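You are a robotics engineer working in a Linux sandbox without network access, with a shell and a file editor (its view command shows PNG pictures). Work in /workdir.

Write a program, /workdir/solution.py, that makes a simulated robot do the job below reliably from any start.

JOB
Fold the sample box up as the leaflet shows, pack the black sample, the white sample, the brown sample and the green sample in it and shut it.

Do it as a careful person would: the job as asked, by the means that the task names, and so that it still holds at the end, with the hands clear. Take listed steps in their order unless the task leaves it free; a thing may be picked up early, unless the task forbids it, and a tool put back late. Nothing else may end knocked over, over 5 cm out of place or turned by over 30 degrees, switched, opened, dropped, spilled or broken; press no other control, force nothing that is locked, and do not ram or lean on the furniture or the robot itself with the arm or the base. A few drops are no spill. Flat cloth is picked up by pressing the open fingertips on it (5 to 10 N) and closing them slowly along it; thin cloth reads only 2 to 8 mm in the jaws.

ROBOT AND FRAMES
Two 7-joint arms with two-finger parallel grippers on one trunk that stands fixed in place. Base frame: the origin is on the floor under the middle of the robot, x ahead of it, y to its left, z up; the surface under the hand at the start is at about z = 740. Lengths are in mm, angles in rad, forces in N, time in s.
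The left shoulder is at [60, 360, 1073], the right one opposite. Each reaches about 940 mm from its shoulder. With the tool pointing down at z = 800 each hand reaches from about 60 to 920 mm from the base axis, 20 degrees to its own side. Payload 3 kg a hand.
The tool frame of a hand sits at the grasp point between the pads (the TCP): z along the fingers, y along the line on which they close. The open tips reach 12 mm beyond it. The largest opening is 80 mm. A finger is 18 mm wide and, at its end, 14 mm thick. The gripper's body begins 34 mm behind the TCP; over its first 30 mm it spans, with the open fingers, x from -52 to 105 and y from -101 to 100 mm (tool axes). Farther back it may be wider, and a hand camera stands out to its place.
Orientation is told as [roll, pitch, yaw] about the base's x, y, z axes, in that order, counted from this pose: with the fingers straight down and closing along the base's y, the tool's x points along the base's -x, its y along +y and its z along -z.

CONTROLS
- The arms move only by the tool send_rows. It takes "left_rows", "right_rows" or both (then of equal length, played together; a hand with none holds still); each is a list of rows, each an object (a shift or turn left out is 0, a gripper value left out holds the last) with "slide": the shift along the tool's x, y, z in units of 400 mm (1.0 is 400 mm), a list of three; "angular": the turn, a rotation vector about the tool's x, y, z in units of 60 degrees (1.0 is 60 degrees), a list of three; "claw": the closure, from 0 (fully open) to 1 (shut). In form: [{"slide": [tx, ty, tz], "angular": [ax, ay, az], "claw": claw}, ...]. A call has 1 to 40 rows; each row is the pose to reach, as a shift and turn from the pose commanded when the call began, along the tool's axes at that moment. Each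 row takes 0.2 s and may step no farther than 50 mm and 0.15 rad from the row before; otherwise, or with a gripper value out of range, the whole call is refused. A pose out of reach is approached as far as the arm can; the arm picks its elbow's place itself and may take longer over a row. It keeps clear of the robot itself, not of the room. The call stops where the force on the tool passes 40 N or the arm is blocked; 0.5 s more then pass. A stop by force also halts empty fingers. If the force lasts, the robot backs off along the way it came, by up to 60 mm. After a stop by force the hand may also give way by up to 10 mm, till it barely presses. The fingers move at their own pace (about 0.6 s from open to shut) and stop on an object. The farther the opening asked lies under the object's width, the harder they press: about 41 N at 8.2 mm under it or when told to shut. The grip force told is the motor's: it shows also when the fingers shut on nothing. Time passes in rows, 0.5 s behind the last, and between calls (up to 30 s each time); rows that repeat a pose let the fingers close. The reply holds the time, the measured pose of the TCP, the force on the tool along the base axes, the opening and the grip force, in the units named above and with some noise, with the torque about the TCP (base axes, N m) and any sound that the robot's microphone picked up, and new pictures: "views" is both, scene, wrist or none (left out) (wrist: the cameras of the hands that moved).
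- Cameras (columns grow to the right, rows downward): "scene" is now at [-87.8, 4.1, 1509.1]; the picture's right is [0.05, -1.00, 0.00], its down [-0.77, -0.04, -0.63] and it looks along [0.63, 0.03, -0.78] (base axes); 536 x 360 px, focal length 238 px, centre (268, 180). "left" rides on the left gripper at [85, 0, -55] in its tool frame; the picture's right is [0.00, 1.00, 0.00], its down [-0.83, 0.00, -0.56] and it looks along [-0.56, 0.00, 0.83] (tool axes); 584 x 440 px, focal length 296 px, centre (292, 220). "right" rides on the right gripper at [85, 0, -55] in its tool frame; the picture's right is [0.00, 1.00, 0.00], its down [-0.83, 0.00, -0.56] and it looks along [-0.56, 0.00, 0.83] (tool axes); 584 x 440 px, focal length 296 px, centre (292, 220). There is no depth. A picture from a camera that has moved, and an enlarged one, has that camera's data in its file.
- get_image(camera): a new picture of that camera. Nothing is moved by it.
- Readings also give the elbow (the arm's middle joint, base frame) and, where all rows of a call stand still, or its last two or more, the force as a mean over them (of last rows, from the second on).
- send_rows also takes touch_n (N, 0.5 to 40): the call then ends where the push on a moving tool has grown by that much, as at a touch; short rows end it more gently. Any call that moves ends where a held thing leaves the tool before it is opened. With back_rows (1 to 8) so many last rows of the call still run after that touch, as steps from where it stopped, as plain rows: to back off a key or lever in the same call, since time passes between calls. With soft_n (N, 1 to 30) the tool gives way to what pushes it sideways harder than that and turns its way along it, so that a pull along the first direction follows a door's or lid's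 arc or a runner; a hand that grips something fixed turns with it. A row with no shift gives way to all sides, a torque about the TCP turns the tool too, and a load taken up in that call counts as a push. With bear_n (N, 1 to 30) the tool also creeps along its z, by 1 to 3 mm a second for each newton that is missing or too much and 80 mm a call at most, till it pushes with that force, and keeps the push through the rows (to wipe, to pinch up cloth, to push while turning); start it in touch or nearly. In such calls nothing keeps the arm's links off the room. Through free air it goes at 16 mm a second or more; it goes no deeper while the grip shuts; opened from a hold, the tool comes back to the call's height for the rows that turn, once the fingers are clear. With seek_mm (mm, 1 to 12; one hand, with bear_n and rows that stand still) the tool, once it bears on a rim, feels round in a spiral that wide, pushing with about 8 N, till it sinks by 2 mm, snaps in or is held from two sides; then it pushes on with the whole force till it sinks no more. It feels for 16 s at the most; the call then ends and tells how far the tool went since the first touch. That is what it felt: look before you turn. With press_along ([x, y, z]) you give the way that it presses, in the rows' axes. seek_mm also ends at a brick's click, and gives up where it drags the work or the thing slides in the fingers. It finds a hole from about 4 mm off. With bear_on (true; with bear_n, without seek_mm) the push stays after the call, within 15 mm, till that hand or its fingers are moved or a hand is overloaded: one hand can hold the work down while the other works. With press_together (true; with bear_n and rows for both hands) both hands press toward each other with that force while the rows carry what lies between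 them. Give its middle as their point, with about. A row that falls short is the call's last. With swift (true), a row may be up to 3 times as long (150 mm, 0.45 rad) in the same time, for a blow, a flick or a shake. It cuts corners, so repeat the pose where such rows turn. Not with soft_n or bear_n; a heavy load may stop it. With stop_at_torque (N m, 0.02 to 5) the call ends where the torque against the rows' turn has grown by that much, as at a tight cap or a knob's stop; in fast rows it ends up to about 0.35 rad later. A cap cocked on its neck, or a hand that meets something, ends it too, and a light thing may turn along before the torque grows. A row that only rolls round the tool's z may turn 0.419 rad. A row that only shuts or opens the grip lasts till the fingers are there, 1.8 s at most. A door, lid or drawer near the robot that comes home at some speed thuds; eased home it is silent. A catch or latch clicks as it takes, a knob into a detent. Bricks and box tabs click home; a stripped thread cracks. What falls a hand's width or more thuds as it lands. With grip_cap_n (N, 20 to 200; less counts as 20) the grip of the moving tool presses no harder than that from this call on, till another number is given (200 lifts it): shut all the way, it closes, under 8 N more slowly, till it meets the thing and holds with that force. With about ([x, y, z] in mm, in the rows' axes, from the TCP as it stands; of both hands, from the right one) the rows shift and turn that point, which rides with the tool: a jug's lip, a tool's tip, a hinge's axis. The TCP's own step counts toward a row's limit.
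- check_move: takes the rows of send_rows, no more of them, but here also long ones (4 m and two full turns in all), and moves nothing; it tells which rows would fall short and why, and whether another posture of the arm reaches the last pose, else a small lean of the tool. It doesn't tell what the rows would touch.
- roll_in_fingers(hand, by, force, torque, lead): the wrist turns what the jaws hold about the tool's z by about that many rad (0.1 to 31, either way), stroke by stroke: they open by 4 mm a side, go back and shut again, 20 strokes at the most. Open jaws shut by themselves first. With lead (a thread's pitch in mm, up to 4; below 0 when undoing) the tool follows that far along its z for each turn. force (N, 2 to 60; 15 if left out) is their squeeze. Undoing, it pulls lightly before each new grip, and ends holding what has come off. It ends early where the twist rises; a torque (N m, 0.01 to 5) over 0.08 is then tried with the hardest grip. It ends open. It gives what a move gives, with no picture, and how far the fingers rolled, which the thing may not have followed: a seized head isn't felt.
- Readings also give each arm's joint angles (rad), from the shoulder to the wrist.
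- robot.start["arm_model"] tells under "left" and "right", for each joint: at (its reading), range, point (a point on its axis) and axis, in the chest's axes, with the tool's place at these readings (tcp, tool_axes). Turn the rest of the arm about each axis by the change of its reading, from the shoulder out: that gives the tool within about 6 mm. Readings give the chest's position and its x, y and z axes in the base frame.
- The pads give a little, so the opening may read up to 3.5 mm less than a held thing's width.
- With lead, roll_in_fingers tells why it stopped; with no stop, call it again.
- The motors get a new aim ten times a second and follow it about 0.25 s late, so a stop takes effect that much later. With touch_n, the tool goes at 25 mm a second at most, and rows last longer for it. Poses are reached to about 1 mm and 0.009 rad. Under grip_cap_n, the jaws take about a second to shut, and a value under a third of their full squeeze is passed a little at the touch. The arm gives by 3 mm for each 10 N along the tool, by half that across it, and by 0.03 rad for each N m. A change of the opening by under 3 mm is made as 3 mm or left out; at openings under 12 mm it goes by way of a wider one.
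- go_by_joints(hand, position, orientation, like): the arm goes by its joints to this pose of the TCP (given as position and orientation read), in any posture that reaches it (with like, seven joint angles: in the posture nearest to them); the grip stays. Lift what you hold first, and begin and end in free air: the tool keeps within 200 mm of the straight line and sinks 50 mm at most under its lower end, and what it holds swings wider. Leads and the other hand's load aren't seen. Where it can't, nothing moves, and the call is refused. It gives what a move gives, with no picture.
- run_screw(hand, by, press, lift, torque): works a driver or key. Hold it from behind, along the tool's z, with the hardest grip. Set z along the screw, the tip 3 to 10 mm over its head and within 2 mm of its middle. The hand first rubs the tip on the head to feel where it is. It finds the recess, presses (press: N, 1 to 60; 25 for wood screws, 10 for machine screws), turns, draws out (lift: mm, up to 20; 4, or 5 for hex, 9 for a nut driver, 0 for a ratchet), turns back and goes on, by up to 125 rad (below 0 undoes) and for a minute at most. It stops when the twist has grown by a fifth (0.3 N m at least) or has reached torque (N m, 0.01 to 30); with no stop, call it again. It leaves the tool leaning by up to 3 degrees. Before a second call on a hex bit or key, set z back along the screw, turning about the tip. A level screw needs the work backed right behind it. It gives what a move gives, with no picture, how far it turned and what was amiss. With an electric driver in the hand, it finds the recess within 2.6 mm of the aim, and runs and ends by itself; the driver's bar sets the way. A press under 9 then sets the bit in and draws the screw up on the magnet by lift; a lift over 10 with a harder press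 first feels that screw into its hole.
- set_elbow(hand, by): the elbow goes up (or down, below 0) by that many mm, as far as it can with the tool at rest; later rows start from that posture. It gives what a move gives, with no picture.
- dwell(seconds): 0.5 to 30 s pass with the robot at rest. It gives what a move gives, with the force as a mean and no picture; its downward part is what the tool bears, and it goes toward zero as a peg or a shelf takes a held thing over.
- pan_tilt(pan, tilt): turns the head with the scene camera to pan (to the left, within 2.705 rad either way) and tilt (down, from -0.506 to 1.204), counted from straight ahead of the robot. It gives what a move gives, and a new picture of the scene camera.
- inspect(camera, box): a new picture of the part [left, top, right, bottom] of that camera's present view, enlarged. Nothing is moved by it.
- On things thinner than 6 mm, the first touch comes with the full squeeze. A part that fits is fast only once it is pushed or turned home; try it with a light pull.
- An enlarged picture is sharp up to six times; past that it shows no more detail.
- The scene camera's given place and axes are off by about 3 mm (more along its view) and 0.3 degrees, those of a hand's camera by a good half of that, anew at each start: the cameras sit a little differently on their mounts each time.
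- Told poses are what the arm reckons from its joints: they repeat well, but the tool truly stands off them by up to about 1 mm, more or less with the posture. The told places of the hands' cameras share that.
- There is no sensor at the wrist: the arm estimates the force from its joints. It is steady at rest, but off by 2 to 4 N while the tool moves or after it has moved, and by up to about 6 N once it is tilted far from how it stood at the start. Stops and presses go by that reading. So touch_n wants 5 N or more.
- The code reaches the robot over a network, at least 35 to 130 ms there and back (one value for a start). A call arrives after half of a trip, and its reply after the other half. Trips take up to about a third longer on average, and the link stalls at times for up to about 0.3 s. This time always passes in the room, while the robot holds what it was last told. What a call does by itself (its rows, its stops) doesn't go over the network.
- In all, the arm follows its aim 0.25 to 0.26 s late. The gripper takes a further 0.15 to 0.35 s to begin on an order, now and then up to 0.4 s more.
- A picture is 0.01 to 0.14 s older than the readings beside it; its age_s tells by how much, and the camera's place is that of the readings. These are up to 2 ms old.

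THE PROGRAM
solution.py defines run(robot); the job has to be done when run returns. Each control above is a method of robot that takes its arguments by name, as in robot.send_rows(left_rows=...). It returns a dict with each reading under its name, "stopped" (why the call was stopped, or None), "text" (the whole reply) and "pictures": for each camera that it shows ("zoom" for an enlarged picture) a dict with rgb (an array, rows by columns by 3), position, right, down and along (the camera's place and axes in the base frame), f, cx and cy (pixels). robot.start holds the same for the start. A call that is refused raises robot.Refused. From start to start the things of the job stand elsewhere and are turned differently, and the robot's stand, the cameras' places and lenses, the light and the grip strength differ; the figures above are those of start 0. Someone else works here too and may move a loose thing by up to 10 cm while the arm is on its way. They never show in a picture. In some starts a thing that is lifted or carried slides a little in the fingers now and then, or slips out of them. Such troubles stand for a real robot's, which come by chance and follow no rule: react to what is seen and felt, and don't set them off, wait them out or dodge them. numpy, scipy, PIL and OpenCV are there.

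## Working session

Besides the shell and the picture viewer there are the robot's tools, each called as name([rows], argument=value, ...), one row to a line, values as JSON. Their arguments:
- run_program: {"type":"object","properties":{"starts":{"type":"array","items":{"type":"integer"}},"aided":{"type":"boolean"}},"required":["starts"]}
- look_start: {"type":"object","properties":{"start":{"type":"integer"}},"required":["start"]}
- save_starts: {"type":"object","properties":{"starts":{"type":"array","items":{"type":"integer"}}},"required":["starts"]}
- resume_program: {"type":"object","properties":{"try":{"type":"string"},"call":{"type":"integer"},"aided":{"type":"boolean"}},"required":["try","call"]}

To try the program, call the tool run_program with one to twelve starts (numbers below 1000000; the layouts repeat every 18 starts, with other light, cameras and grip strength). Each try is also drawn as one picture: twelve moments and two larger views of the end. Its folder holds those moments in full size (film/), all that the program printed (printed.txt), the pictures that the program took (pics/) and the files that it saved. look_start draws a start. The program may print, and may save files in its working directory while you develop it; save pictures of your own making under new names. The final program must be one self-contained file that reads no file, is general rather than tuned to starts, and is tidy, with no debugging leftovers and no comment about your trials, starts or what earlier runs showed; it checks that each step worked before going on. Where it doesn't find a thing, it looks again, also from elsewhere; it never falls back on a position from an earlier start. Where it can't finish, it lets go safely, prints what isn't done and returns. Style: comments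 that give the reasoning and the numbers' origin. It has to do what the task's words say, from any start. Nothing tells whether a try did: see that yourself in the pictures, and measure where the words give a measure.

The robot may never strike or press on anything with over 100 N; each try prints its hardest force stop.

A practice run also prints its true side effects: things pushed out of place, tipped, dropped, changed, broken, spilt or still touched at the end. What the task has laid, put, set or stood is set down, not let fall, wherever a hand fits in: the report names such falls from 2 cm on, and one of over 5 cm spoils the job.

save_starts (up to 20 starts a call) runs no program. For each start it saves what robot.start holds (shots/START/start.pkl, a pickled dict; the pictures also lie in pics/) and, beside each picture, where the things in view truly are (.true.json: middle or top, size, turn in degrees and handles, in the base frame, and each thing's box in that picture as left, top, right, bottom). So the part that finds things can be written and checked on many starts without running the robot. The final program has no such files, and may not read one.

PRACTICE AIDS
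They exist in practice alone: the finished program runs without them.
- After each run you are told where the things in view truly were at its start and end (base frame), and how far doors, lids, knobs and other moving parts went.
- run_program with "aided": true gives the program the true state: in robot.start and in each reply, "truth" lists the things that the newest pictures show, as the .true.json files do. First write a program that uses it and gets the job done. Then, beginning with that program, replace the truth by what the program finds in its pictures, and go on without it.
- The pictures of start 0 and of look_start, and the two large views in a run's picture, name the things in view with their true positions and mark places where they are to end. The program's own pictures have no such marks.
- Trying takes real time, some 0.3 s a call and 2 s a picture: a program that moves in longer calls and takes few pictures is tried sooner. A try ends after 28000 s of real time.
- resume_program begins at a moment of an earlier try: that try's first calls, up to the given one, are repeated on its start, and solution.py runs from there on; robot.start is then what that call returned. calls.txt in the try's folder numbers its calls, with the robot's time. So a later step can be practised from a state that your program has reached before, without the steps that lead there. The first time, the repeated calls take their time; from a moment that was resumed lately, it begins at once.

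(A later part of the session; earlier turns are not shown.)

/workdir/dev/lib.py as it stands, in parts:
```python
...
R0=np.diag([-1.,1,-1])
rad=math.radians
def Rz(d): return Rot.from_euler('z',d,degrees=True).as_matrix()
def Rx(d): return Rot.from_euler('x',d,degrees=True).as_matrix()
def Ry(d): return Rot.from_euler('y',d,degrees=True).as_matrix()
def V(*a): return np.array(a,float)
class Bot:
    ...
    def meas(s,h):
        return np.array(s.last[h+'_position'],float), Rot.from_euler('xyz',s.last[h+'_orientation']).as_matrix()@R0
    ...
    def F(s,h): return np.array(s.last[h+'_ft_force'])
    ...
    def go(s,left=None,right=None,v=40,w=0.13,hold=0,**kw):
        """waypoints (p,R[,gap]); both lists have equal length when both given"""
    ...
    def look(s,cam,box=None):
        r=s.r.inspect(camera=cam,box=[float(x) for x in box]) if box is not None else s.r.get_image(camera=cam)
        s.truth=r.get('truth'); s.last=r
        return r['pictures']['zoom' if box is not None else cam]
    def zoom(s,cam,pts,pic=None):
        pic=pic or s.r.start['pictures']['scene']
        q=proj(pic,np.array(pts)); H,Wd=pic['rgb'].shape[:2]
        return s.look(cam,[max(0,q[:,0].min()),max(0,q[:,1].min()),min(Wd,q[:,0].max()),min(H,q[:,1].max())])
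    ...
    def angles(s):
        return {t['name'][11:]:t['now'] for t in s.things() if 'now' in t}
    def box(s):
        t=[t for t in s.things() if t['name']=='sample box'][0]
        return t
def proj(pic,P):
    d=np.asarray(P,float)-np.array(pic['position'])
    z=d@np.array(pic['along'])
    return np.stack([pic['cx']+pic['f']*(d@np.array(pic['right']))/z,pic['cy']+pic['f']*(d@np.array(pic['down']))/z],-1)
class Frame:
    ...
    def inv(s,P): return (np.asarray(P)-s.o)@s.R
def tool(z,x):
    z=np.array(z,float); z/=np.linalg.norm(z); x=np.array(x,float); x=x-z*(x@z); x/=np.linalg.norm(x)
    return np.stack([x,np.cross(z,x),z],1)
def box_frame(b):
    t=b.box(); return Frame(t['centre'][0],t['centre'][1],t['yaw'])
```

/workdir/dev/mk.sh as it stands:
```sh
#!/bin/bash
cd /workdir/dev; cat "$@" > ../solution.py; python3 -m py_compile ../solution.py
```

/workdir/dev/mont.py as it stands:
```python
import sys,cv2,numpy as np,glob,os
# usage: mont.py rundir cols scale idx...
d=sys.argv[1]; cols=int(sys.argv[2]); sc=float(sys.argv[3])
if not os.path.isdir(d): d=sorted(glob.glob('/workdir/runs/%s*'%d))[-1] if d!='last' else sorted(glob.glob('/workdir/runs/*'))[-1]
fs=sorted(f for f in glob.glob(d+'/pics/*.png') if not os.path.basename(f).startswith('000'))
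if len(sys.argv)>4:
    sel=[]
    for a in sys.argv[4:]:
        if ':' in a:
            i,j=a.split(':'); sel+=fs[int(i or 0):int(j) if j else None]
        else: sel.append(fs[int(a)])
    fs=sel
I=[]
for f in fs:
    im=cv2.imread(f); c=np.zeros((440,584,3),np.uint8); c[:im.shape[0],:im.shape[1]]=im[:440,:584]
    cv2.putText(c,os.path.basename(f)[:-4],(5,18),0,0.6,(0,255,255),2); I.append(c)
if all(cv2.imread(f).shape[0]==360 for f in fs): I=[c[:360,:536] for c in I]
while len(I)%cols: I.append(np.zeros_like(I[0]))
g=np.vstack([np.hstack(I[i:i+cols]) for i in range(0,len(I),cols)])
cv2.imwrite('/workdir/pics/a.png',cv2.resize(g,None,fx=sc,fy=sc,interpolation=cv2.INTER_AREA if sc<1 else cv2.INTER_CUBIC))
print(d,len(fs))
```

View /workdir/pics/a.png

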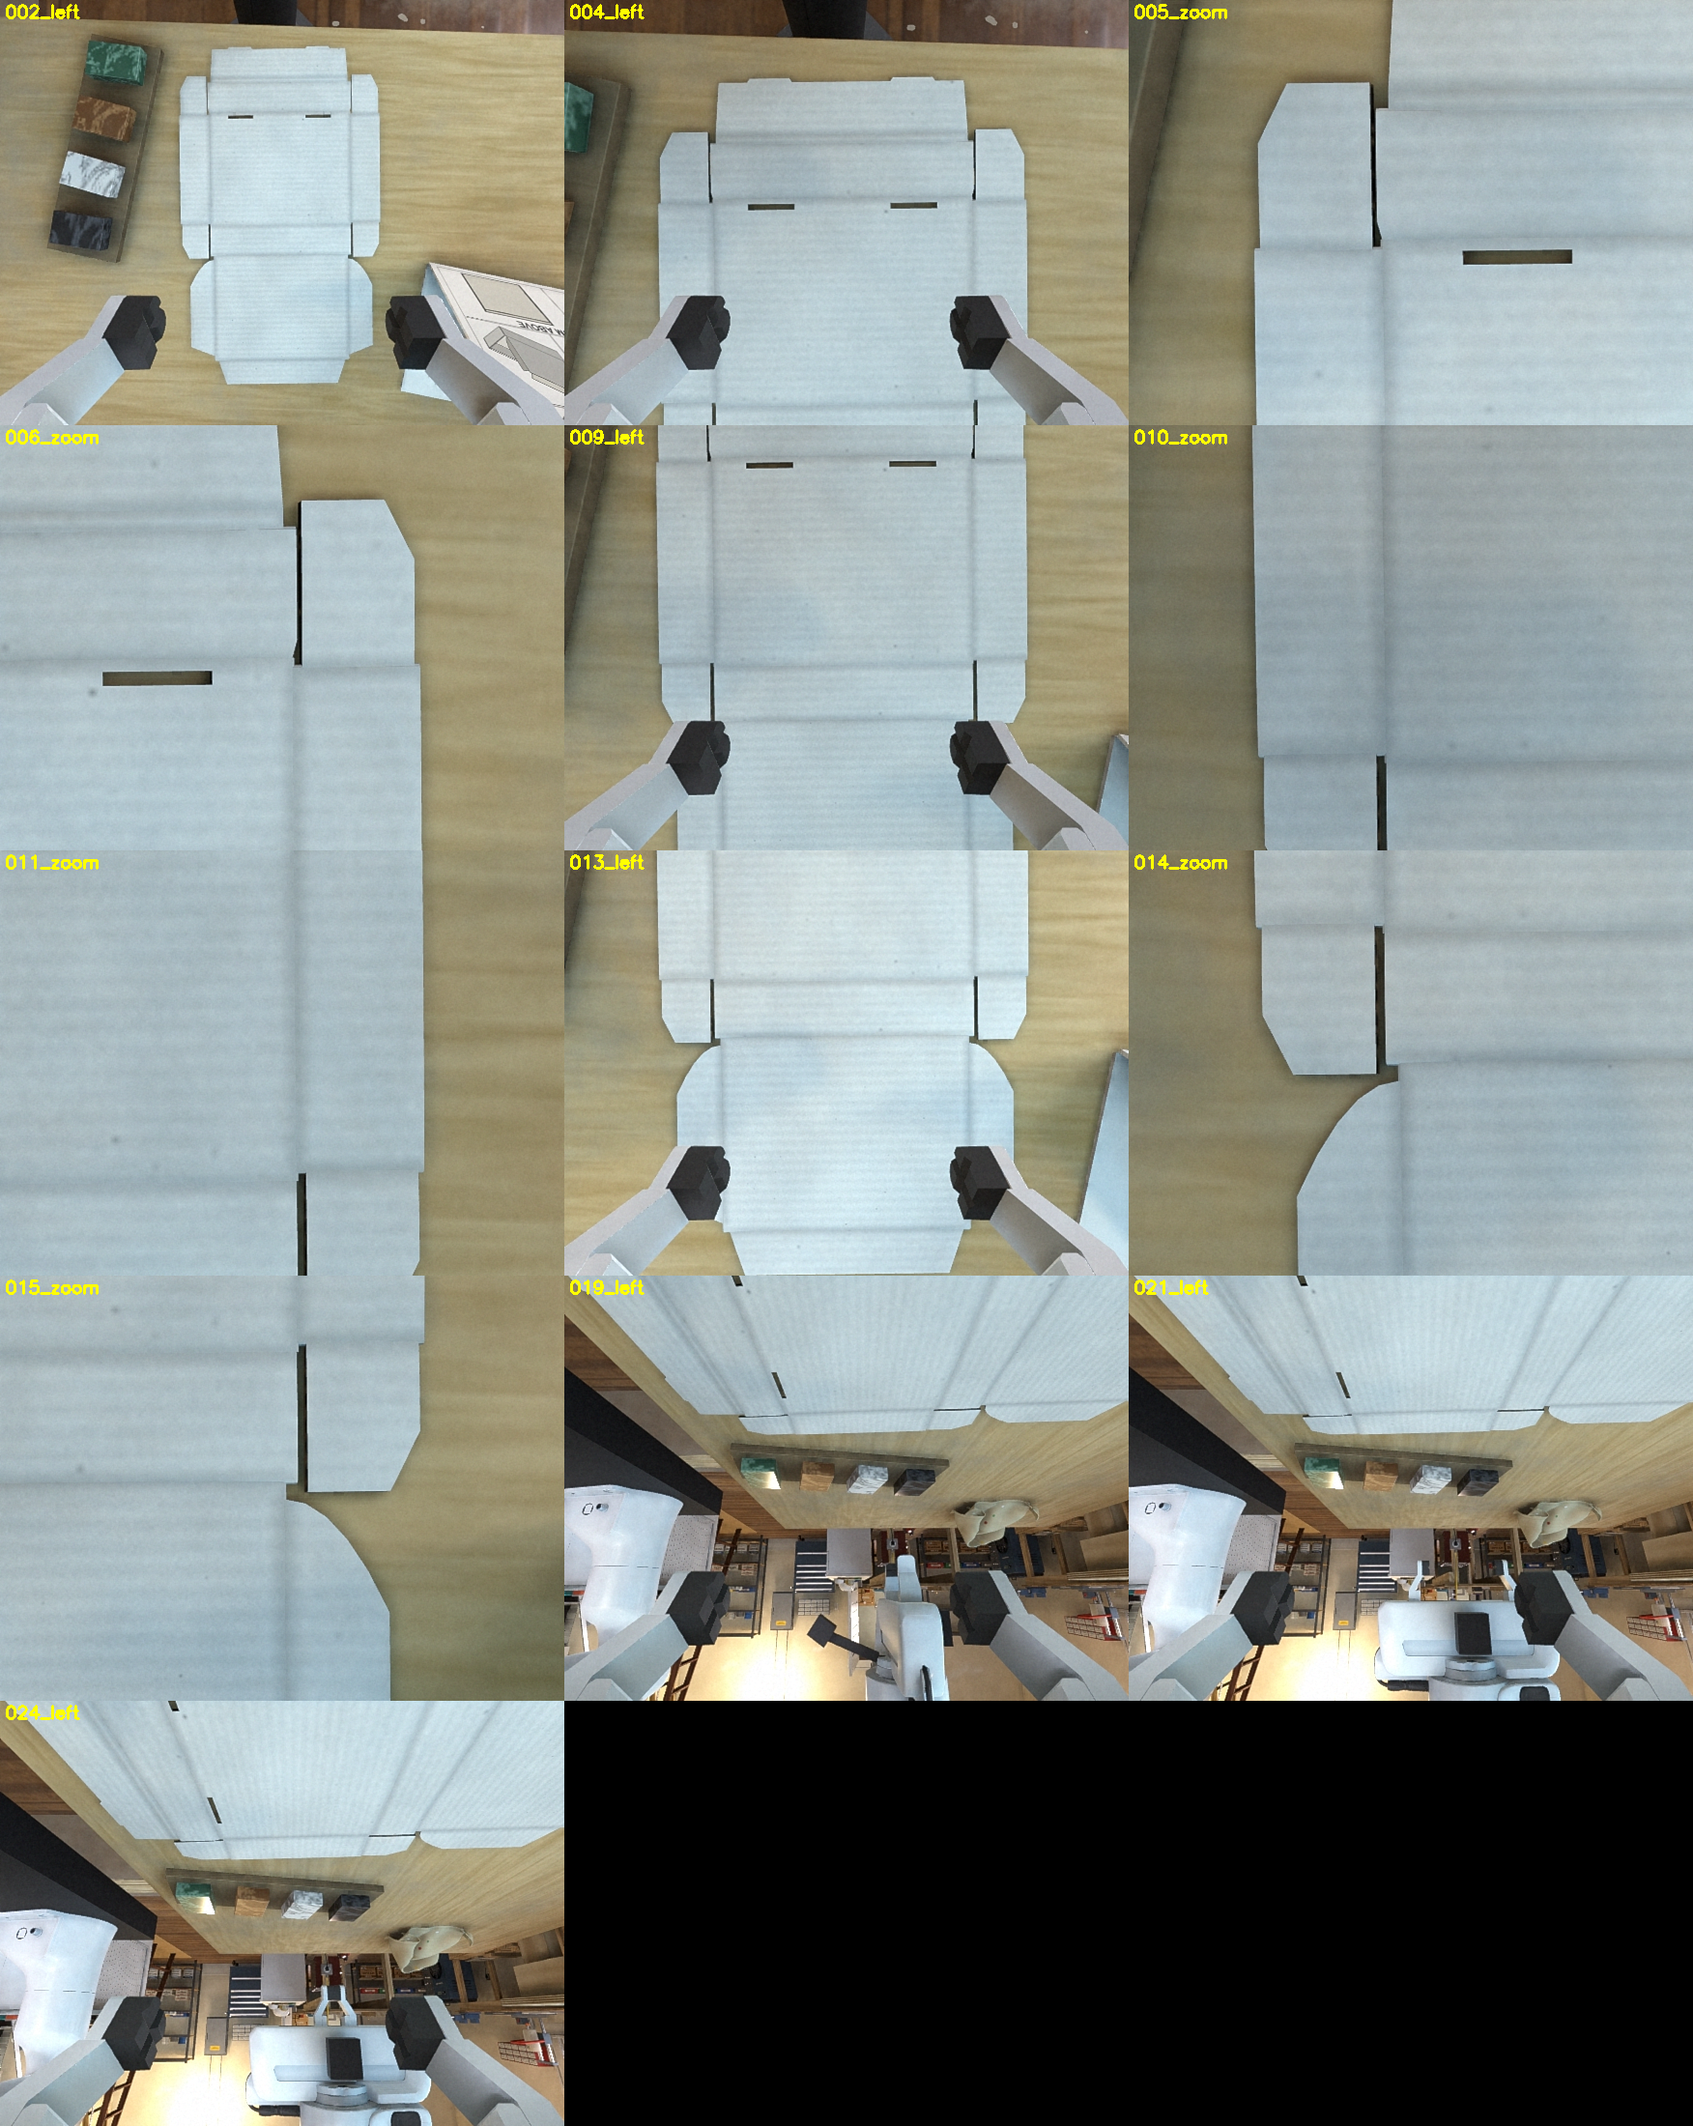

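```bash
cd /workdir/dev; cat > rect.py <<'E'
from lib import *
def load(f):
    p=json.load(open(f.replace('.png','.json'))); p['rgb']=cv2.imread(f)[...,::-1].copy(); return p
def rect(p,B,u0,u1,v0,v1,s,z=3):
    u,v=np.meshgrid(np.arange(u0,u1,1/s),np.arange(v1,v0,-1/s))
    P=B.o+np.stack([u,v,u*0+z],-1)@B.R.T
    q=(proj(p,P)-0.5).astype(np.float32)
    return cv2.remap(p['rgb'],q[...,0],q[...,1],cv2.INTER_LINEAR)
if __name__=='__main__':
    B=Frame(498,56,-87.5)
    d='/workdir/runs/004_start13/pics/'
    for n in ('002_left','004_left','013_left'):
        p=load(d+n+'.png')
        s=3
        im=rect(p,B,-160,160,-190,330,s)
        m=(im[...,2].astype(int)-im[...,0]>-12)&(im.max(-1)>110)
        c=max(cv2.findContours(m.astype(np.uint8),cv2.RETR_EXTERNAL,cv2.CHAIN_APPROX_NONE)[0],key=cv2.contourArea)
        a=cv2.approxPolyDP(c,2.0,True)[:,0]
        print(n,[(round(x/s-160,1),round(330-y/s,1)) for x,y in a.tolist()])
E
python3 rect.py; head -c 6000 ../runs/004_start13/printed.txt | grep -o '"name": "sample box [a-z ]*", "centre[^}]*' | cut -c1-200 | head -0
```

```text
002_left [(-74.3, 310.7), (-77.0, 307.7), (-86.3, 279.0), (-92.7, 274.7), (-93.7, 270.0), (-98.7, 267.0), (-120.3, 259.7), (-126.0, 256.7), (-127.7, 254.3), (-127.7, 167.3), (-119.7, 152.0), (-113.3, 143.0), (-101.3, 130.3), (-92.7, 128.7), (-92.3, 125.7), (-96.0, 124.7), (-97.3, 122.7), (-96.7, 80.7), (-98.3, 79.0), (-99.0, 128.0), (-101.7, 129.0), (-104.7, 128.0), (-127.3, 127.0), (-133.7, 116.3), (-137.3, 107.0), (-137.3, 81.0), (-139.3, 75.7), (-140.0, 50.7), (-139.7, -78.7), (-137.7, -83.3), (-138.0, -108.0), (-137.0, -117.7), (-128.7, -134.3), (-125.7, -136.3), (-101.3, -136.0), (-99.3, -133.3), (-99.7, -126.3), (-98.7, -128.3), (-96.3, -127.3), (-94.7, -128.7), (-91.7, -167.7), (-90.3, -173.3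), (-89.0, -174.3), (-71.3, -174.7), (-64.7, -177.7), (-37.7, -177.7), (-31.0, -174.7), (37.3, -174.3), (42.3, -174.7), (47.0, -177.3), (75.0, -177.7), (80.7, -174.7), (100.0, -174.7), (102.0, -171.7), (105.0, -128.7), (106.7, -127.3), (109.3, -128.3), (110.0, -134.0), (111.7, -136.0), (137.7, -136.0), (147.0, -120.7), (149.0, -113.7), (148.3, -82.3), (150.0, -78.3), (151.0, -37.0), (150.3, -26.7), (151.7, -2.0), (150.7, 16.3), (151.0, 67.0), (150.3, 76.7), (148.0, 82.3), (148.0, 108.0), (138.0, 127.3), (127.0, 128.7), (115.3, 128.7), (112.7, 129.7), (110.3, 128.3), (109.3, 126.0), (108.7, 78.0), (107.0, 80.7), (107.3, 124.0), (106.3, 125.7), (103.3, 126.0), (104.0, 129.0), (111.3, 130.7), (117.0, 134.7), (126.0, 146.0), (137.3, 168.0), (136.7, 255.0), (132.7, 258.0), (107.3, 267.7), (103.3, 270.7), (102.3, 275.0), (97.0, 277.7), (87.3, 307.0), (86.3, 309.0), (83.3, 311.0)]
004_left [(-149.3, 99.3), (-148.7, 98.0), (-150.0, 97.7), (-147.7, 92.3), (-148.7, 88.0), (-147.3, 87.0), (-147.0, 85.0), (-148.7, 84.0), (-148.3, 82.3), (-151.7, 82.7), (-150.7, 80.3), (-153.0, 78.7), (-152.3, 74.7), (-154.0, 70.7), (-154.7, 73.7), (-153.7, 74.0), (-155.7, 73.3), (-155.7, 71.7), (-154.0, 70.7), (-154.3, 69.3), (-150.3, 68.0), (-151.3, 69.3), (-149.7, 70.3), (-146.7, 69.0), (-150.0, 65.7), (-149.3, 64.3), (-150.3, 61.7), (-152.7, 61.0), (-152.0, 60.3), (-150.0, 62.7), (-148.7, 61.3), (-147.7, 62.0), (-149.0, 63.0), (-147.7, 64.0), (-146.7, 62.3), (-143.7, 63.3), (-143.0, 61.7), (-145.0, 60.7), (-145.3, 61.3), (-145.3, 58.3), (-141.7, 56.3), (-141.3, 54.7), (-143.3, 53.3), (-141.3, 50.7), (-139.7, 50.7), (-139.3, 52.3), (-140.0, 53.3), (-142.7, 53.3), (-139.7, 55.3), (-137.7, 55.0), (-137.3, 53.0), (-138.7, 51.7), (-135.0, 52.0), (-133.0, 49.7), (-133.7, 48.0), (-136.0, 50.3), (-137.0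, 49.3), (-133.7, 43.7), (-132.0, 45.3), (-132.7, 47.0), (-134.0, 47.0), (-133.0, 49.0), (-130.7, 48.7), (-129.3, 45.7), (-129.7, 43.7), (-133.0, 43.0), (-133.0, 40.7), (-138.7, 46.3), (-137.7, 44.7), (-138.3, 44.0), (-141.7, 46.7), (-139.0, 47.0), (-140.0, 49.0), (-140.0, 47.3), (-141.0, 47.0), (-142.3, 49.0), (-144.7, 49.7), (-145.0, 51.7), (-146.7, 51.0), (-160.0, 62.3), (-160.0, 43.3), (-146.7, 33.0), (-140.7, 30.3), (-141.0, -66.7), (-140.7, -77.0), (-139.0, -79.7), (-139.3, -113.3), (-129.0, -133.7), (-101.0, -133.7), (-100.7, -79.0), (-99.0, -78.3), (-98.0, -79.3), (-97.7, -82.0), (-99.7, -90.7), (-99.3, -123.7), (-98.3, -125.3), (-96.0, -125.0), (-95.0, -126.0), (-94.3, -147.7), (-92.7, -168.3), (-91.3, -172.3), (-71.0, -172.7), (-67.0, -175.3), (-46.7, -175.7), (-37.0, -175.3), (-34.3, -173.0), (-31.0, -172.3), (33.7, -172.0), (42.7, -172.7), (46.3, -175.3), (75.3, -175.3), (79.3, -172.0), (99.7, -172.0), (100.7, -170.3), (103.3, -125.3), (107.7, -124.3), (107.7, -86.0), (106.0, -81.7), (107.0, -78.0), (109.3, -78.7), (109.7, -133.3), (135.0, -134.0), (138.0, -133.0), (147.7, -114.7), (147.7, -79.0), (149.3, -77.7), (150.0, -73.7), (150.0, 7.3), (149.0, 12.7), (157.0, 26.3), (159.7, 28.3), (159.7, 89.7), (149.7, 80.0), (147.3, 82.7), (147.7, 96.7), (109.0, 97.0), (109.0, 80.3), (108.0, 79.7), (106.3, 80.7), (105.7, 83.0), (105.3, 97.3), (-96.7, 99.3), (-98.0, 98.7), (-97.3, 82.7), (-98.0, 80.0), (-100.0, 79.3), (-101.0, 81.3), (-101.3, 99.3), (-138.3, 99.7), (-139.7, 91.0)]
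013_left [(-160.0, 315.0), (-160.0, 302.7), (-154.0, 309.7), (-151.0, 311.7), (-149.7, 308.7), (-146.7, 307.3), (-148.0, 306.3), (-146.7, 305.7), (-147.0, 303.3), (-145.7, 300.7), (-146.7, 301.3), (-148.7, 299.7), (-145.7, 298.3), (-147.7, 296.3), (-146.7, 294.7), (-148.7, 291.0), (-150.0, 290.7), (-149.3, 289.7), (-146.7, 290.7), (-146.0, 293.7), (-144.7, 292.7), (-146.3, 291.3), (-145.0, 291.7), (-144.0, 290.3), (-149.7, 287.3), (-151.3, 287.3), (-151.0, 289.0), (-152.7, 288.7), (-153.7, 289.7), (-153.0, 290.7), (-155.7, 294.7), (-153.7, 297.3), (-151.3, 296.3), (-151.7, 299.7), (-153.3, 299.7), (-153.3, 298.0), (-154.7, 299.3), (-153.3, 300.7), (-154.0, 302.0), (-152.3, 302.3), (-152.3, 303.7), (-154.3, 303.7), (-154.0, 301.7), (-154.7, 299.7), (-156.7, 298.7), (-156.3, 296.7), (-158.3, 295.3), (-160.0, 295.7), (-160.0, 294.0), (-158.7, 295.3), (-158.7, 293.3), (-160.0, 293.3), (-160.0, 284.3), (-158.0, 282.7), (-159.3, 281.7), (-160.0, 283.0), (-160.0, 260.3), (-144.3, 248.0), (-138.7, 245.7), (-130.3, 231.3), (-128.0, 225.3), (-129.0, 208.7), (-128.3, 168.0), (-120.3, 153.3), (-111.0, 140.7), (-102.3, 133.0), (-94.0, 130.0), (-94.0, 127.3), (-98.0, 125.3), (-97.7, 82.3), (-99.3, 79.0), (-101.0, 80.0), (-101.0, 129.0), (-128.3, 128.7), (-138.7, 109.7), (-139.0, 81.0), (-141.0, 77.0), (-141.3, -19.0), (150.0, -22.0), (149.3, 78.0), (147.3, 80.7), (147.3, 109.3), (137.3, 128.7), (123.3, 130.3), (117.0, 130.3), (119.3, 130.3), (119.3, 129.0), (109.3, 129.0), (109.0, 79.7), (107.3, 79.0), (106.0, 81.7), (106.0, 125.3), (102.0, 126.3), (102.0, 130.7), (108.3, 132.0), (114.7, 135.7), (123.3, 145.0), (136.7, 169.3), (136.7, 209.0), (159.7, 243.7), (159.7, 302.7), (128.0, 269.0), (143.0, 244.0), (146.0, 243.0), (129.0, 213.3), (126.7, 211.0), (102.3, 210.7), (100.3, 212.3),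 (99.3, 214.3), (100.3, 219.7), (96.7, 222.3), (95.0, 228.3), (96.7, 239.0), (98.7, 243.7), (103.7, 248.0), (102.3, 253.7), (108.7, 268.3), (102.0, 271.7), (101.0, 278.0), (95.7, 279.7), (85.0, 312.3), (15.0, 313.3), (-76.0, 312.7), (-77.7, 310.7), (-87.7, 280.3), (-88.7, 279.0), (-93.7, 277.3), (-94.7, 270.7), (-88.0, 269.7), (-83.3, 255.3), (-85.0, 249.7), (-80.7, 246.0), (-78.3, 239.7), (-77.7, 229.0), (-78.7, 224.7), (-82.3, 221.7), (-81.3, 217.3), (-83.7, 213.0), (-107.7, 212.7), (-124.7, 243.7), (-125.3, 246.0), (-122.7, 246.7), (-122.3, 248.3), (-128.7, 253.0), (-129.0, 254.3), (-131.7, 255.7), (-138.7, 262.7), (-140.7, 263.3), (-141.0, 265.3), (-139.3, 265.7), (-139.3, 267.7), (-141.0, 269.7), (-145.7, 271.3), (-144.3, 272.7), (-141.3, 272.0), (-142.3, 273.3), (-141.3, 276.0), (-142.3, 276.7), (-141.0, 279.0), (-139.0, 279.3), (-137.3, 276.7), (-138.0, 278.0), (-136.3, 280.3), (-134.7, 279.0), (-133.3, 279.3), (-133.0, 278.0), (-131.3, 277.3), (-133.7, 276.0), (-133.7, 274.0), (-131.7, 274.3), (-131.3, 275.7), (-130.0, 275.0), (-131.7, 271.0), (-128.7, 274.7), (-128.7, 271.7), (-127.3, 270.0), (-126.3, 272.0), (-125.0, 271.3), (-125.7, 268.7), (-124.3, 268.0), (-126.0, 266.0), (-119.3, 261.0), (-120.0, 258.7), (-118.3, 257.3), (-119.0, 255.0), (-116.7, 257.3), (-108.7, 271.3), (-109.0, 273.3), (-146.7, 314.7)]
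```

```bash
cd /workdir/dev; cat > e2.py <<'E'
def run(robot):
    b=Bot(robot); B=box_frame(b)
    b.go(left=(V(550,200,950),R0),right=(V(550,-150,900),R0))
    Rl=Rx(-80)@Rz(-90)@R0@Ry(34)
    b.go(left=(V(550,120,970),Rl))
    c=V(550,-150,900)
    for yaw,g in ((0,80),(90,80),(90,0)):
        b.go(right=(c,Rz(yaw)@R0,g),hold=4)
        p=b.look('left')
        b.zoom('left',[c+V(-130,0,-20),c+V(130,0,180)],p)
        b.zoom('left',[c+V(-65,0,-20),c+V(65,0,45)],p)
E
./mk.sh lib.py e2.py
```

```text
(no output)
```

run_program(starts=[13], aided=true)

```text
start 13: the program ran to its end; ended at 16 s after 14 calls; force stops 0; side effects: none; picture: runs/005_start13/film.png
truly, at the start (base frame, mm): sample box middle [498.0, 56.0, 741.0], turned -88.0 degrees; sample middle [594.0, -215.0, 762.0], turned 83.0 degrees; sample box inside top [500.0, 56.0, 743.0], turned -88.0 degrees; sample middle [517.0, -201.0, 762.0], turned 76.0 degrees; sample middle [441.0, -187.0, 762.0], turned 78.0 degrees; sample middle [364.0, -173.0, 762.0], turned 85.0 degrees; sample box left back ear middle [595.0, 183.0, 741.0], turned to 0.0 degrees (shut 90.0, open 0.0); sample box left lid wing middle [697.0, 178.0, 741.0], turned to 0.0 degrees (shut 90.0, open 0.0); sample box back wall middle [601.0, 61.0, 741.0], turned to -0.0 degrees (shut 90.0, open 0.0); sample box left side middle [493.0, 179.0, 741.0], turned to 0.0 degrees (shut 90.0, open 0.0); sample box lid middle [699.0, 65.0, 741.0], turned to 0.0 degrees (shut 90.0, open 0.0); sample box lid flap middle [793.0, 69.0, 741.0], turned to 0.0 degrees (shut 90.0, open 0.0); box leaflet middle [757.0, 466.0, 873.0], turned -100.0 degrees; sample box left front ear middle [387.0, 174.0, 741.0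], turned to -0.0 degrees (shut 90.0, open 0.0); sample box right lid wing middle [707.0, -48.0, 741.0], turned to 0.0 degrees (shut 90.0, open 0.0); sample box right back ear middle [606.0, -62.0, 741.0], turned to 0.0 degrees (shut 90.0, open 0.0)
truly, at the end (base frame, mm): sample box middle [498.0, 56.0, 741.0], turned -88.0 degrees; sample middle [594.0, -215.0, 762.0], turned 83.0 degrees; sample box inside top [500.0, 56.0, 743.0], turned -88.0 degrees; sample middle [517.0, -201.0, 762.0], turned 76.0 degrees; sample middle [441.0, -187.0, 762.0], turned 78.0 degrees; sample middle [364.0, -173.0, 762.0], turned 85.0 degrees; sample board middle [479.0, -194.0, 746.0], turned 80.0 degrees; sample box right side middle [503.0, -67.0, 741.0], turned to 0.0 degrees (shut 90.0, open 0.0); sample box right back ear middle [606.0, -62.0, 741.0], turned to 0.0 degrees (shut 90.0, open 0.0); sample box right front ear middle [398.0, -71.0, 741.0], turned to -0.0 degrees (shut 90.0, open 0.0); sample box left back ear middle [595.0, 183.0, 741.0], turned to 0.0 degrees (shut 90.0, open 0.0); sample box back wall middle [601.0, 61.0, 741.0], turned to -0.0 degrees (shut 90.0, open 0.0); sample box left side middle [493.0, 179.0, 741.0], turned to 0.0 degrees (shut 90.0, open 0.0); sample box right lid wing middle [707.0, -48.0, 741.0], turned to 0.0 degrees (shut 90.0, open 0.0); sample box left lid wing middle [697.0, 178.0, 741.0], turned to 0.0 degrees (shut 90.0, open 0.0); sample box lid middle [699.0, 65.0, 741.0], turned to 0.0 degrees (shut 90.0, open 0.0)
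truly, parts that move: sample box left back ear turns from 90 (shut) to 0 (open) degrees: 0 at the start, 0 to 0 on the way, 0 at the end; sample box left lid wing turns from 90 (shut) to 0 (open) degrees: 0 at the start, 0 to 0 on the way, 0 at the end; sample box back wall turns from 90 (shut) to 0 (open) degrees: -0 at the start, -0 to -0 on the way, -0 at the end; sample box left side turns from 90 (shut) to 0 (open) degrees: 0 at the start, 0 to 0 on the way, 0 at the end; sample box lid turns from 90 (shut) to 0 (open) degrees: 0 at the start, 0 to 0 on the way, 0 at the end; sample box lid flap turns from 90 (shut) to 0 (open) degrees: 0 at the start, 0 to 0 on the way, 0 at the end; sample box left front ear turns from 90 (shut) to 0 (open) degrees: -0 at the start, -0 to -0 on the way, -0 at the end; sample box right lid wing turns from 90 (shut) to 0 (open) degrees: 0 at the start, 0 to 0 on the way, 0 at the end
```

```bash
cd /workdir/dev; python3 mont.py last 3 1 1 4 7 2 5 8; python3 -c "
import cv2
a=cv2.imread('/workdir/pics/a.png'); cv2.imwrite('/workdir/pics/a.png',a[::-1,::-1])"
```

```text
/workdir/runs/005_start13 6
```

View /workdir/pics/a.png

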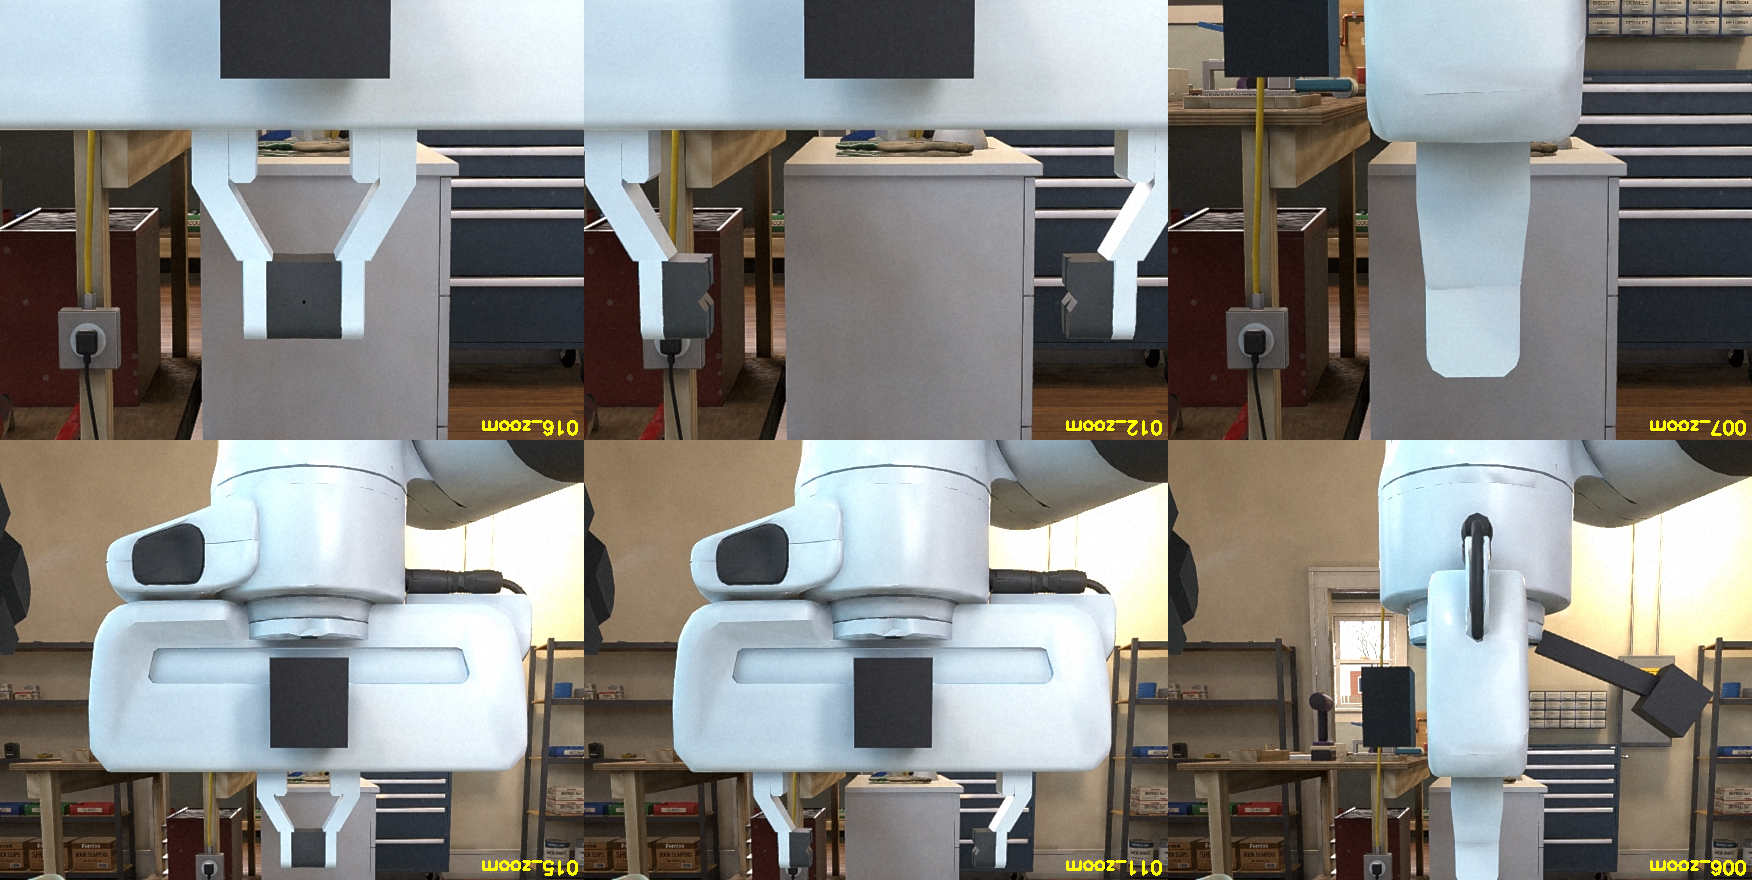

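```bash
cd /workdir/dev; cat >> lib.py <<'E'
def rep(b,B,tag,pts=None,cam='scene'):
    if cam=='scene':
        pts=pts or [B.p(u,v,z) for u in(-150,150) for v in(-180,200) for z in(0,60)]
        b.zoom('scene',pts)
    else: b.look(cam)
    t=b.box()
    print('##',tag,'box',B.inv(t['centre']),t['yaw'],t['tilt'],{k:v for k,v in b.angles().items()})
    st(b,B)
def st(b,B,tag=''):
    print('  ',tag,' | '.join('%s %s F%s g%.1f'%(h[0],B.inv(b.meas(h)[0]),b.F(h)@B.R,b.last[h+'_gripper_width']) for h in('left','right')), [l for l in b.last['text'].split('\n') if 'sound' in l or 'hear' in l or 'short' in l])
E
cat > e3.py <<'E'
def run(robot):
    b=Bot(robot); B=box_frame(b); B=Frame(498,56.5,-87.5)
    RL=B.R@tool((0,0,-1),(-1,0,0)); RR=B.R@tool((0,0,-1),(0,-1,0))
    b.go(left=[(B.p(-30,0,120),RL,0),(B.p(-30,0,22),RL,0)],right=[(B.p(166,0,120),RR,0),(B.p(166,0,20),RR,0)])
    st(b,B)
    b.go(left=(B.p(-30,0,11),RL),right=(B.p(166,0,11),RR),v=4); st(b,B)
    for u in (163,161,160,159,158):
        b.go(right=(B.p(u,0,11.5),RR),v=2); st(b,B,u)
    def arc(a,r=42.8):
        return (B.p(101.3+r*np.cos(rad(a))+14,0,12+1.5+max(r*np.sin(rad(a))-2,-2)),RR)
    b.go(right=[arc(a) for a in range(5,31,5)],v=5); rep(b,B,30)
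    b.go(right=[arc(a) for a in range(35,61,5)],v=5); rep(b,B,60)
    b.go(right=[(B.p(166,0,30),RR)],v=10); rep(b,B,'rel')
    for u in (117,105,95):
        b.go(right=[(B.p(u,0,42 if u>100 else 36),RR)],v=10); rep(b,B,u)
        b.go(right=[(B.p(160,0,30),RR)],v=10); rep(b,B,'rel')
    robot.dwell(seconds=20); rep(b,B,'20s')
E
./mk.sh lib.py e3.py
```

```text
(no output)
```

run_program(starts=[13], aided=true)

```text
start 13: the program crashed; ended at 11 s after 9 calls; force stops 0; side effects: sample box is still touched; picture: runs/006_start13/film.png
truly, at the start (base frame, mm): sample box middle [498.0, 56.0, 741.0], turned -88.0 degrees; sample middle [594.0, -215.0, 762.0], turned 83.0 degrees; sample box inside top [500.0, 56.0, 743.0], turned -88.0 degrees; sample middle [517.0, -201.0, 762.0], turned 76.0 degrees; sample middle [441.0, -187.0, 762.0], turned 78.0 degrees; sample middle [364.0, -173.0, 762.0], turned 85.0 degrees; sample box left back ear middle [595.0, 183.0, 741.0], turned to 0.0 degrees (shut 90.0, open 0.0); sample box left lid wing middle [697.0, 178.0, 741.0], turned to 0.0 degrees (shut 90.0, open 0.0); sample box back wall middle [601.0, 61.0, 741.0], turned to -0.0 degrees (shut 90.0, open 0.0); sample box left side middle [493.0, 179.0, 741.0], turned to 0.0 degrees (shut 90.0, open 0.0); sample box lid middle [699.0, 65.0, 741.0], turned to 0.0 degrees (shut 90.0, open 0.0); sample box lid flap middle [793.0, 69.0, 741.0], turned to 0.0 degrees (shut 90.0, open 0.0); box leaflet middle [757.0, 466.0, 873.0], turned -100.0 degrees; sample box left front ear middle [387.0, 174.0, 741.0], turned to -0.0 degrees (shut 90.0, open 0.0); sample box right lid wing middle [707.0, -48.0, 741.0], turned to 0.0 degrees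 (shut 90.0, open 0.0); sample box right back ear middle [606.0, -62.0, 741.0], turned to 0.0 degrees (shut 90.0, open 0.0)
truly, at the end (base frame, mm): sample box middle [498.0, 56.0, 741.0], turned -88.0 degrees; sample middle [594.0, -215.0, 762.0], turned 83.0 degrees; sample box inside top [500.0, 56.0, 743.0], turned -88.0 degrees; sample middle [517.0, -201.0, 762.0], turned 76.0 degrees; sample middle [441.0, -187.0, 762.0], turned 78.0 degrees; sample middle [364.0, -173.0, 762.0], turned 85.0 degrees; sample box right side middle [503.0, -67.0, 742.0], turned to 1.3 degrees (shut 90.0, open 0.0); sample box left side middle [493.0, 179.0, 742.0], turned to 0.0 degrees (shut 90.0, open 0.0); sample board middle [479.0, -194.0, 746.0], turned 80.0 degrees; sample box front wall middle [395.0, 52.0, 742.0], turned to 0.0 degrees (shut 90.0, open 0.0); sample box back wall middle [601.0, 60.0, 741.0], turned to 0.0 degrees (shut 90.0, open 0.0); sample box right back ear middle [606.0, -62.0, 742.0], turned to 0.0 degrees (shut 90.0, open 0.0); sample box right front ear middle [398.0, -71.0, 742.0], turned to 0.0 degrees (shut 90.0, open 0.0); sample box wall top middle [370.0, 50.0, 742.0], turned to -0.0 degrees (shut 90.0, open 0.0); sample box left back ear middle [595.0, 183.0, 742.0], turned to 0.0 degrees (shut 90.0, open 0.0); sample box left front ear middle [388.0, 174.0, 742.0], turned to 0.0 degrees (shut 90.0, open 0.0)
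truly, parts that move: sample box left back ear turns from 90 (shut) to 0 (open) degrees: 0 at the start, 0 to 0 on the way, 0 at the end; sample box left lid wing turns from 90 (shut) to 0 (open) degrees: 0 at the start, 0 to 0 on the way, 0 at the end; sample box back wall turns from 90 (shut) to 0 (open) degrees: -0 at the start, -0 to -0 on the way, 0 at the end; sample box left side turns from 90 (shut) to 0 (open) degrees: 0 at the start, 0 to 0 on the way, 0 at the end; sample box lid turns from 90 (shut) to 0 (open) degrees: 0 at the start, 0 to 0 on the way, 0 at the end; sample box lid flap turns from 90 (shut) to 0 (open) degrees: 0 at the start, 0 to 0 on the way, 0 at the end; sample box left front ear turns from 90 (shut) to 0 (open) degrees: -0 at the start, -0 to -0 on the way, 0 at the end; sample box right lid wing turns from 90 (shut) to 0 (open) degrees: 0 at the start, 0 to 0 on the way, 0 at the end
    l [-29.3  -0.4  22.1] F[0.7 0.6 2. ] g0.0 | r [165.6  -0.   20.3] F[ 0.3  1.2 -0.8] g0.0 []
    l [-29.9  -0.1  15.2] F[-1.4 -2.7 12.8] g0.0 | r [165.8   0.1  12.3] F[0.3 0.4 1. ] g0.0 []
   163 l [-29.9  -0.1  15.2] F[-1.6 -2.9 13.3] g0.0 | r [162.8  -0.4  12.3] F[ 0.7  1.6 -2.7] g0.0 []
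   161 l [-29.9  -0.1  15.2] F[-1.3 -2.5 12.7] g0.0 | r [161.   -0.2  12.5] F[ 1.3  1.5 -2.2] g0.0 []
   160 l [-29.9  -0.1  15.2] F[-1.2 -2.5 12.6] g0.0 | r [160.1   0.5  12.4] F[ 2.2 -0.5  0.3] g0.0 []
   159 l [-29.9  -0.1  15.2] F[-1.1 -2.5 12.6] g0.0 | r [159.3   0.1  12.3] F[ 1.5  0.9 -2.7] g0.0 []
   158 l [-29.9  -0.1  15.2] F[-1.2 -2.3 12.7] g0.0 | r [159.    0.1  12.2] F[ 3.4  0.9 -0.3] g0.0 []
## 30 box [ 0.5 -0.   1. ] -88.0 0 {'right side': 1.3, 'left side': 0.0, 'front wall': 0.0, 'back wall': 0.0, 'right back ear': 0.0, 'right front ear': 0.0, 'wall top': -0.0, 'left back ear': 0.0, 'left front ear': 0.0}
Traceback (most recent call last):
  File "solution.py", line 107, in run
    b.go(right=[arc(a) for a in range(5,31,5)],v=5); rep(b,B,30)
                                                     ~~~^^^^^^^^
  File "solution.py", line 94, in rep
    st(b,B)
    ~~^^^^^
  File "solution.py", line 96, in st
    print('  ',tag,' | '.join('%s %s F%s g%.1f'%(h[0],B.inv(b.meas(h)[0]),b.F(h)@B.R,b.last[h+'_gripper_width']) for h in('left','right')), [l for l in b.last['text'].split('\n') if 'sound' in l or 'hear' in l or 'short' in l])
                   ~~~~~~~~~~^^^^^^^^^^^^^^^^^^^^^^^^^^^^^^^^^^^^^^^^^^^^^^^^^^^^^^^^^^^^^^^^^^^^^^^^^^^^^^^^^^^^^^^^^^^^^^^^^^^^^^^^^^^^^
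  File "solution.py", line 96, in <genexpr>
    print('  ',tag,' | '.join('%s %s F%s g%.1f'%(h[0],B.inv(b.meas(h)[0]),b.F(h)@B.R,b.last[h+'_gripper_width']) for h in('left','right')), [l for l in b.last['text'].split('\n') if 'sound' in l or 'hear' in l or 'short' in l])
                                                            ~~~~~~^^^
  File "solution.py", line 17, in meas
    return np.array(s.last[h+'_position'],float), Rot.from_euler('xyz',s.last[h+'_orientation']).as_matrix()@R0
                    ~~~~~~^^^^^^^^^^^^^^^
KeyError: 'left_position'
```

```bash
cd /workdir/dev; python3 mont.py last 4 0.75; cat $(ls -d ../runs/* | tail -1)/printed.txt
```

```text
/workdir/runs/006_start13 1
    l [-29.3  -0.4  22.1] F[0.7 0.6 2. ] g0.0 | r [165.6  -0.   20.3] F[ 0.3  1.2 -0.8] g0.0 []
    l [-29.9  -0.1  15.2] F[-1.4 -2.7 12.8] g0.0 | r [165.8   0.1  12.3] F[0.3 0.4 1. ] g0.0 []
   163 l [-29.9  -0.1  15.2] F[-1.6 -2.9 13.3] g0.0 | r [162.8  -0.4  12.3] F[ 0.7  1.6 -2.7] g0.0 []
   161 l [-29.9  -0.1  15.2] F[-1.3 -2.5 12.7] g0.0 | r [161.   -0.2  12.5] F[ 1.3  1.5 -2.2] g0.0 []
   160 l [-29.9  -0.1  15.2] F[-1.2 -2.5 12.6] g0.0 | r [160.1   0.5  12.4] F[ 2.2 -0.5  0.3] g0.0 []
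   159 l [-29.9  -0.1  15.2] F[-1.1 -2.5 12.6] g0.0 | r [159.3   0.1  12.3] F[ 1.5  0.9 -2.7] g0.0 []
   158 l [-29.9  -0.1  15.2] F[-1.2 -2.3 12.7] g0.0 | r [159.    0.1  12.2] F[ 3.4  0.9 -0.3] g0.0 []
## 30 box [ 0.5 -0.   1. ] -88.0 0 {'right side': 1.3, 'left side': 0.0, 'front wall': 0.0, 'back wall': 0.0, 'right back ear': 0.0, 'right front ear': 0.0, 'wall top': -0.0, 'left back ear': 0.0, 'left front ear': 0.0}
Traceback (most recent call last):
  File "solution.py", line 107, in run
    b.go(right=[arc(a) for a in range(5,31,5)],v=5); rep(b,B,30)
                                                     ~~~^^^^^^^^
  File "solution.py", line 94, in rep
    st(b,B)
    ~~^^^^^
  File "solution.py", line 96, in st
    print('  ',tag,' | '.join('%s %s F%s g%.1f'%(h[0],B.inv(b.meas(h)[0]),b.F(h)@B.R,b.last[h+'_gripper_width']) for h in('left','right')), [l for l in b.last['text'].split('\n') if 'sound' in l or 'hear' in l or 'short' in l])
                   ~~~~~~~~~~^^^^^^^^^^^^^^^^^^^^^^^^^^^^^^^^^^^^^^^^^^^^^^^^^^^^^^^^^^^^^^^^^^^^^^^^^^^^^^^^^^^^^^^^^^^^^^^^^^^^^^^^^^^^^
  File "solution.py", line 96, in <genexpr>
    print('  ',tag,' | '.join('%s %s F%s g%.1f'%(h[0],B.inv(b.meas(h)[0]),b.F(h)@B.R,b.last[h+'_gripper_width']) for h in('left','right')), [l for l in b.last['text'].split('\n') if 'sound' in l or 'hear' in l or 'short' in l])
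                                                            ~~~~~~^^^
  File "solution.py", line 17, in meas
    return np.array(s.last[h+'_position'],float), Rot.from_euler('xyz',s.last[h+'_orientation']).as_matrix()@R0
                    ~~~~~~^^^^^^^^^^^^^^^
KeyError: 'left_position'
```

View /workdir/pics/a.png

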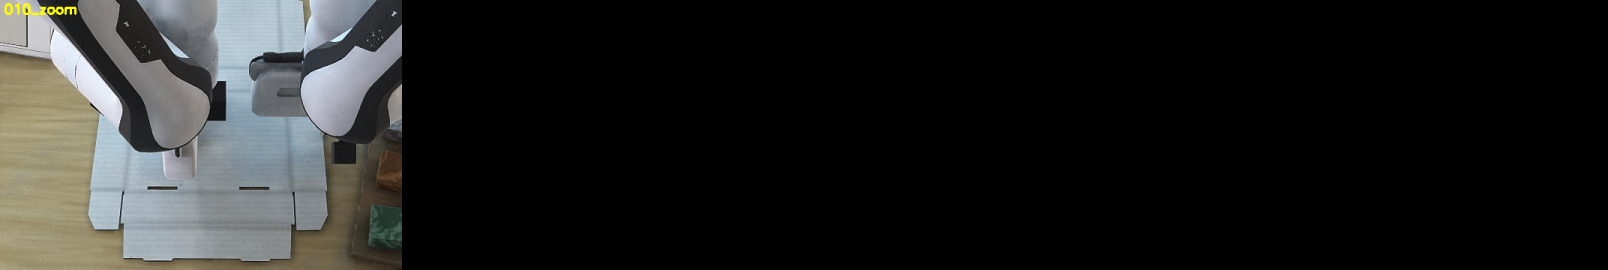

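```bash
cd /workdir/dev; sed -i "s/s.truth=r.get('truth'); s.last=r/s.truth=r.get('truth')/" lib.py
cat >> lib.py <<'E'
def ang(b,B,cam,names,tag=''):
    b.look(cam); A=b.angles(); t=b.box()
    print(tag,{n:A.get(n) for n in names},'box',B.inv(t['centre']),t['yaw'],t['tilt'],end=''); st(b,B)
E
cat > e3.py <<'E'
def run(robot):
    b=Bot(robot); B=box_frame(b); B=Frame(498,56.5,-87.5)
    RL=B.R@tool((0,0,-1),(-1,0,0)); RR=B.R@tool((0,0,-1),(0,-1,0))
    b.go(left=[(B.p(-20,0,120),RL,0),(B.p(-20,0,22),RL,0)],right=[(B.p(166,0,120),RR,0),(B.p(166,0,20),RR,0)])
    b.go(left=(B.p(-20,0,9),RL),right=(B.p(166,0,11),RR),v=4); st(b,B)
    def arc(a,r):
        return (B.p(101.3+r*np.cos(rad(a))+14,0,12+max(r*np.sin(rad(a)),-2)-0.5),RR)
    b.go(right=arc(0,41.5),v=2); st(b,B)
    for a in (2,4,7,12,20,30,45,60):
        b.go(right=arc(a,41.5),v=2); ang(b,B,'left',['right side'],a)
    b.go(right=[(B.p(166,0,50),RR)],v=10); ang(b,B,'left',['right side'],'rel')
E
./mk.sh lib.py e3.py
```

```text
(no output)
```

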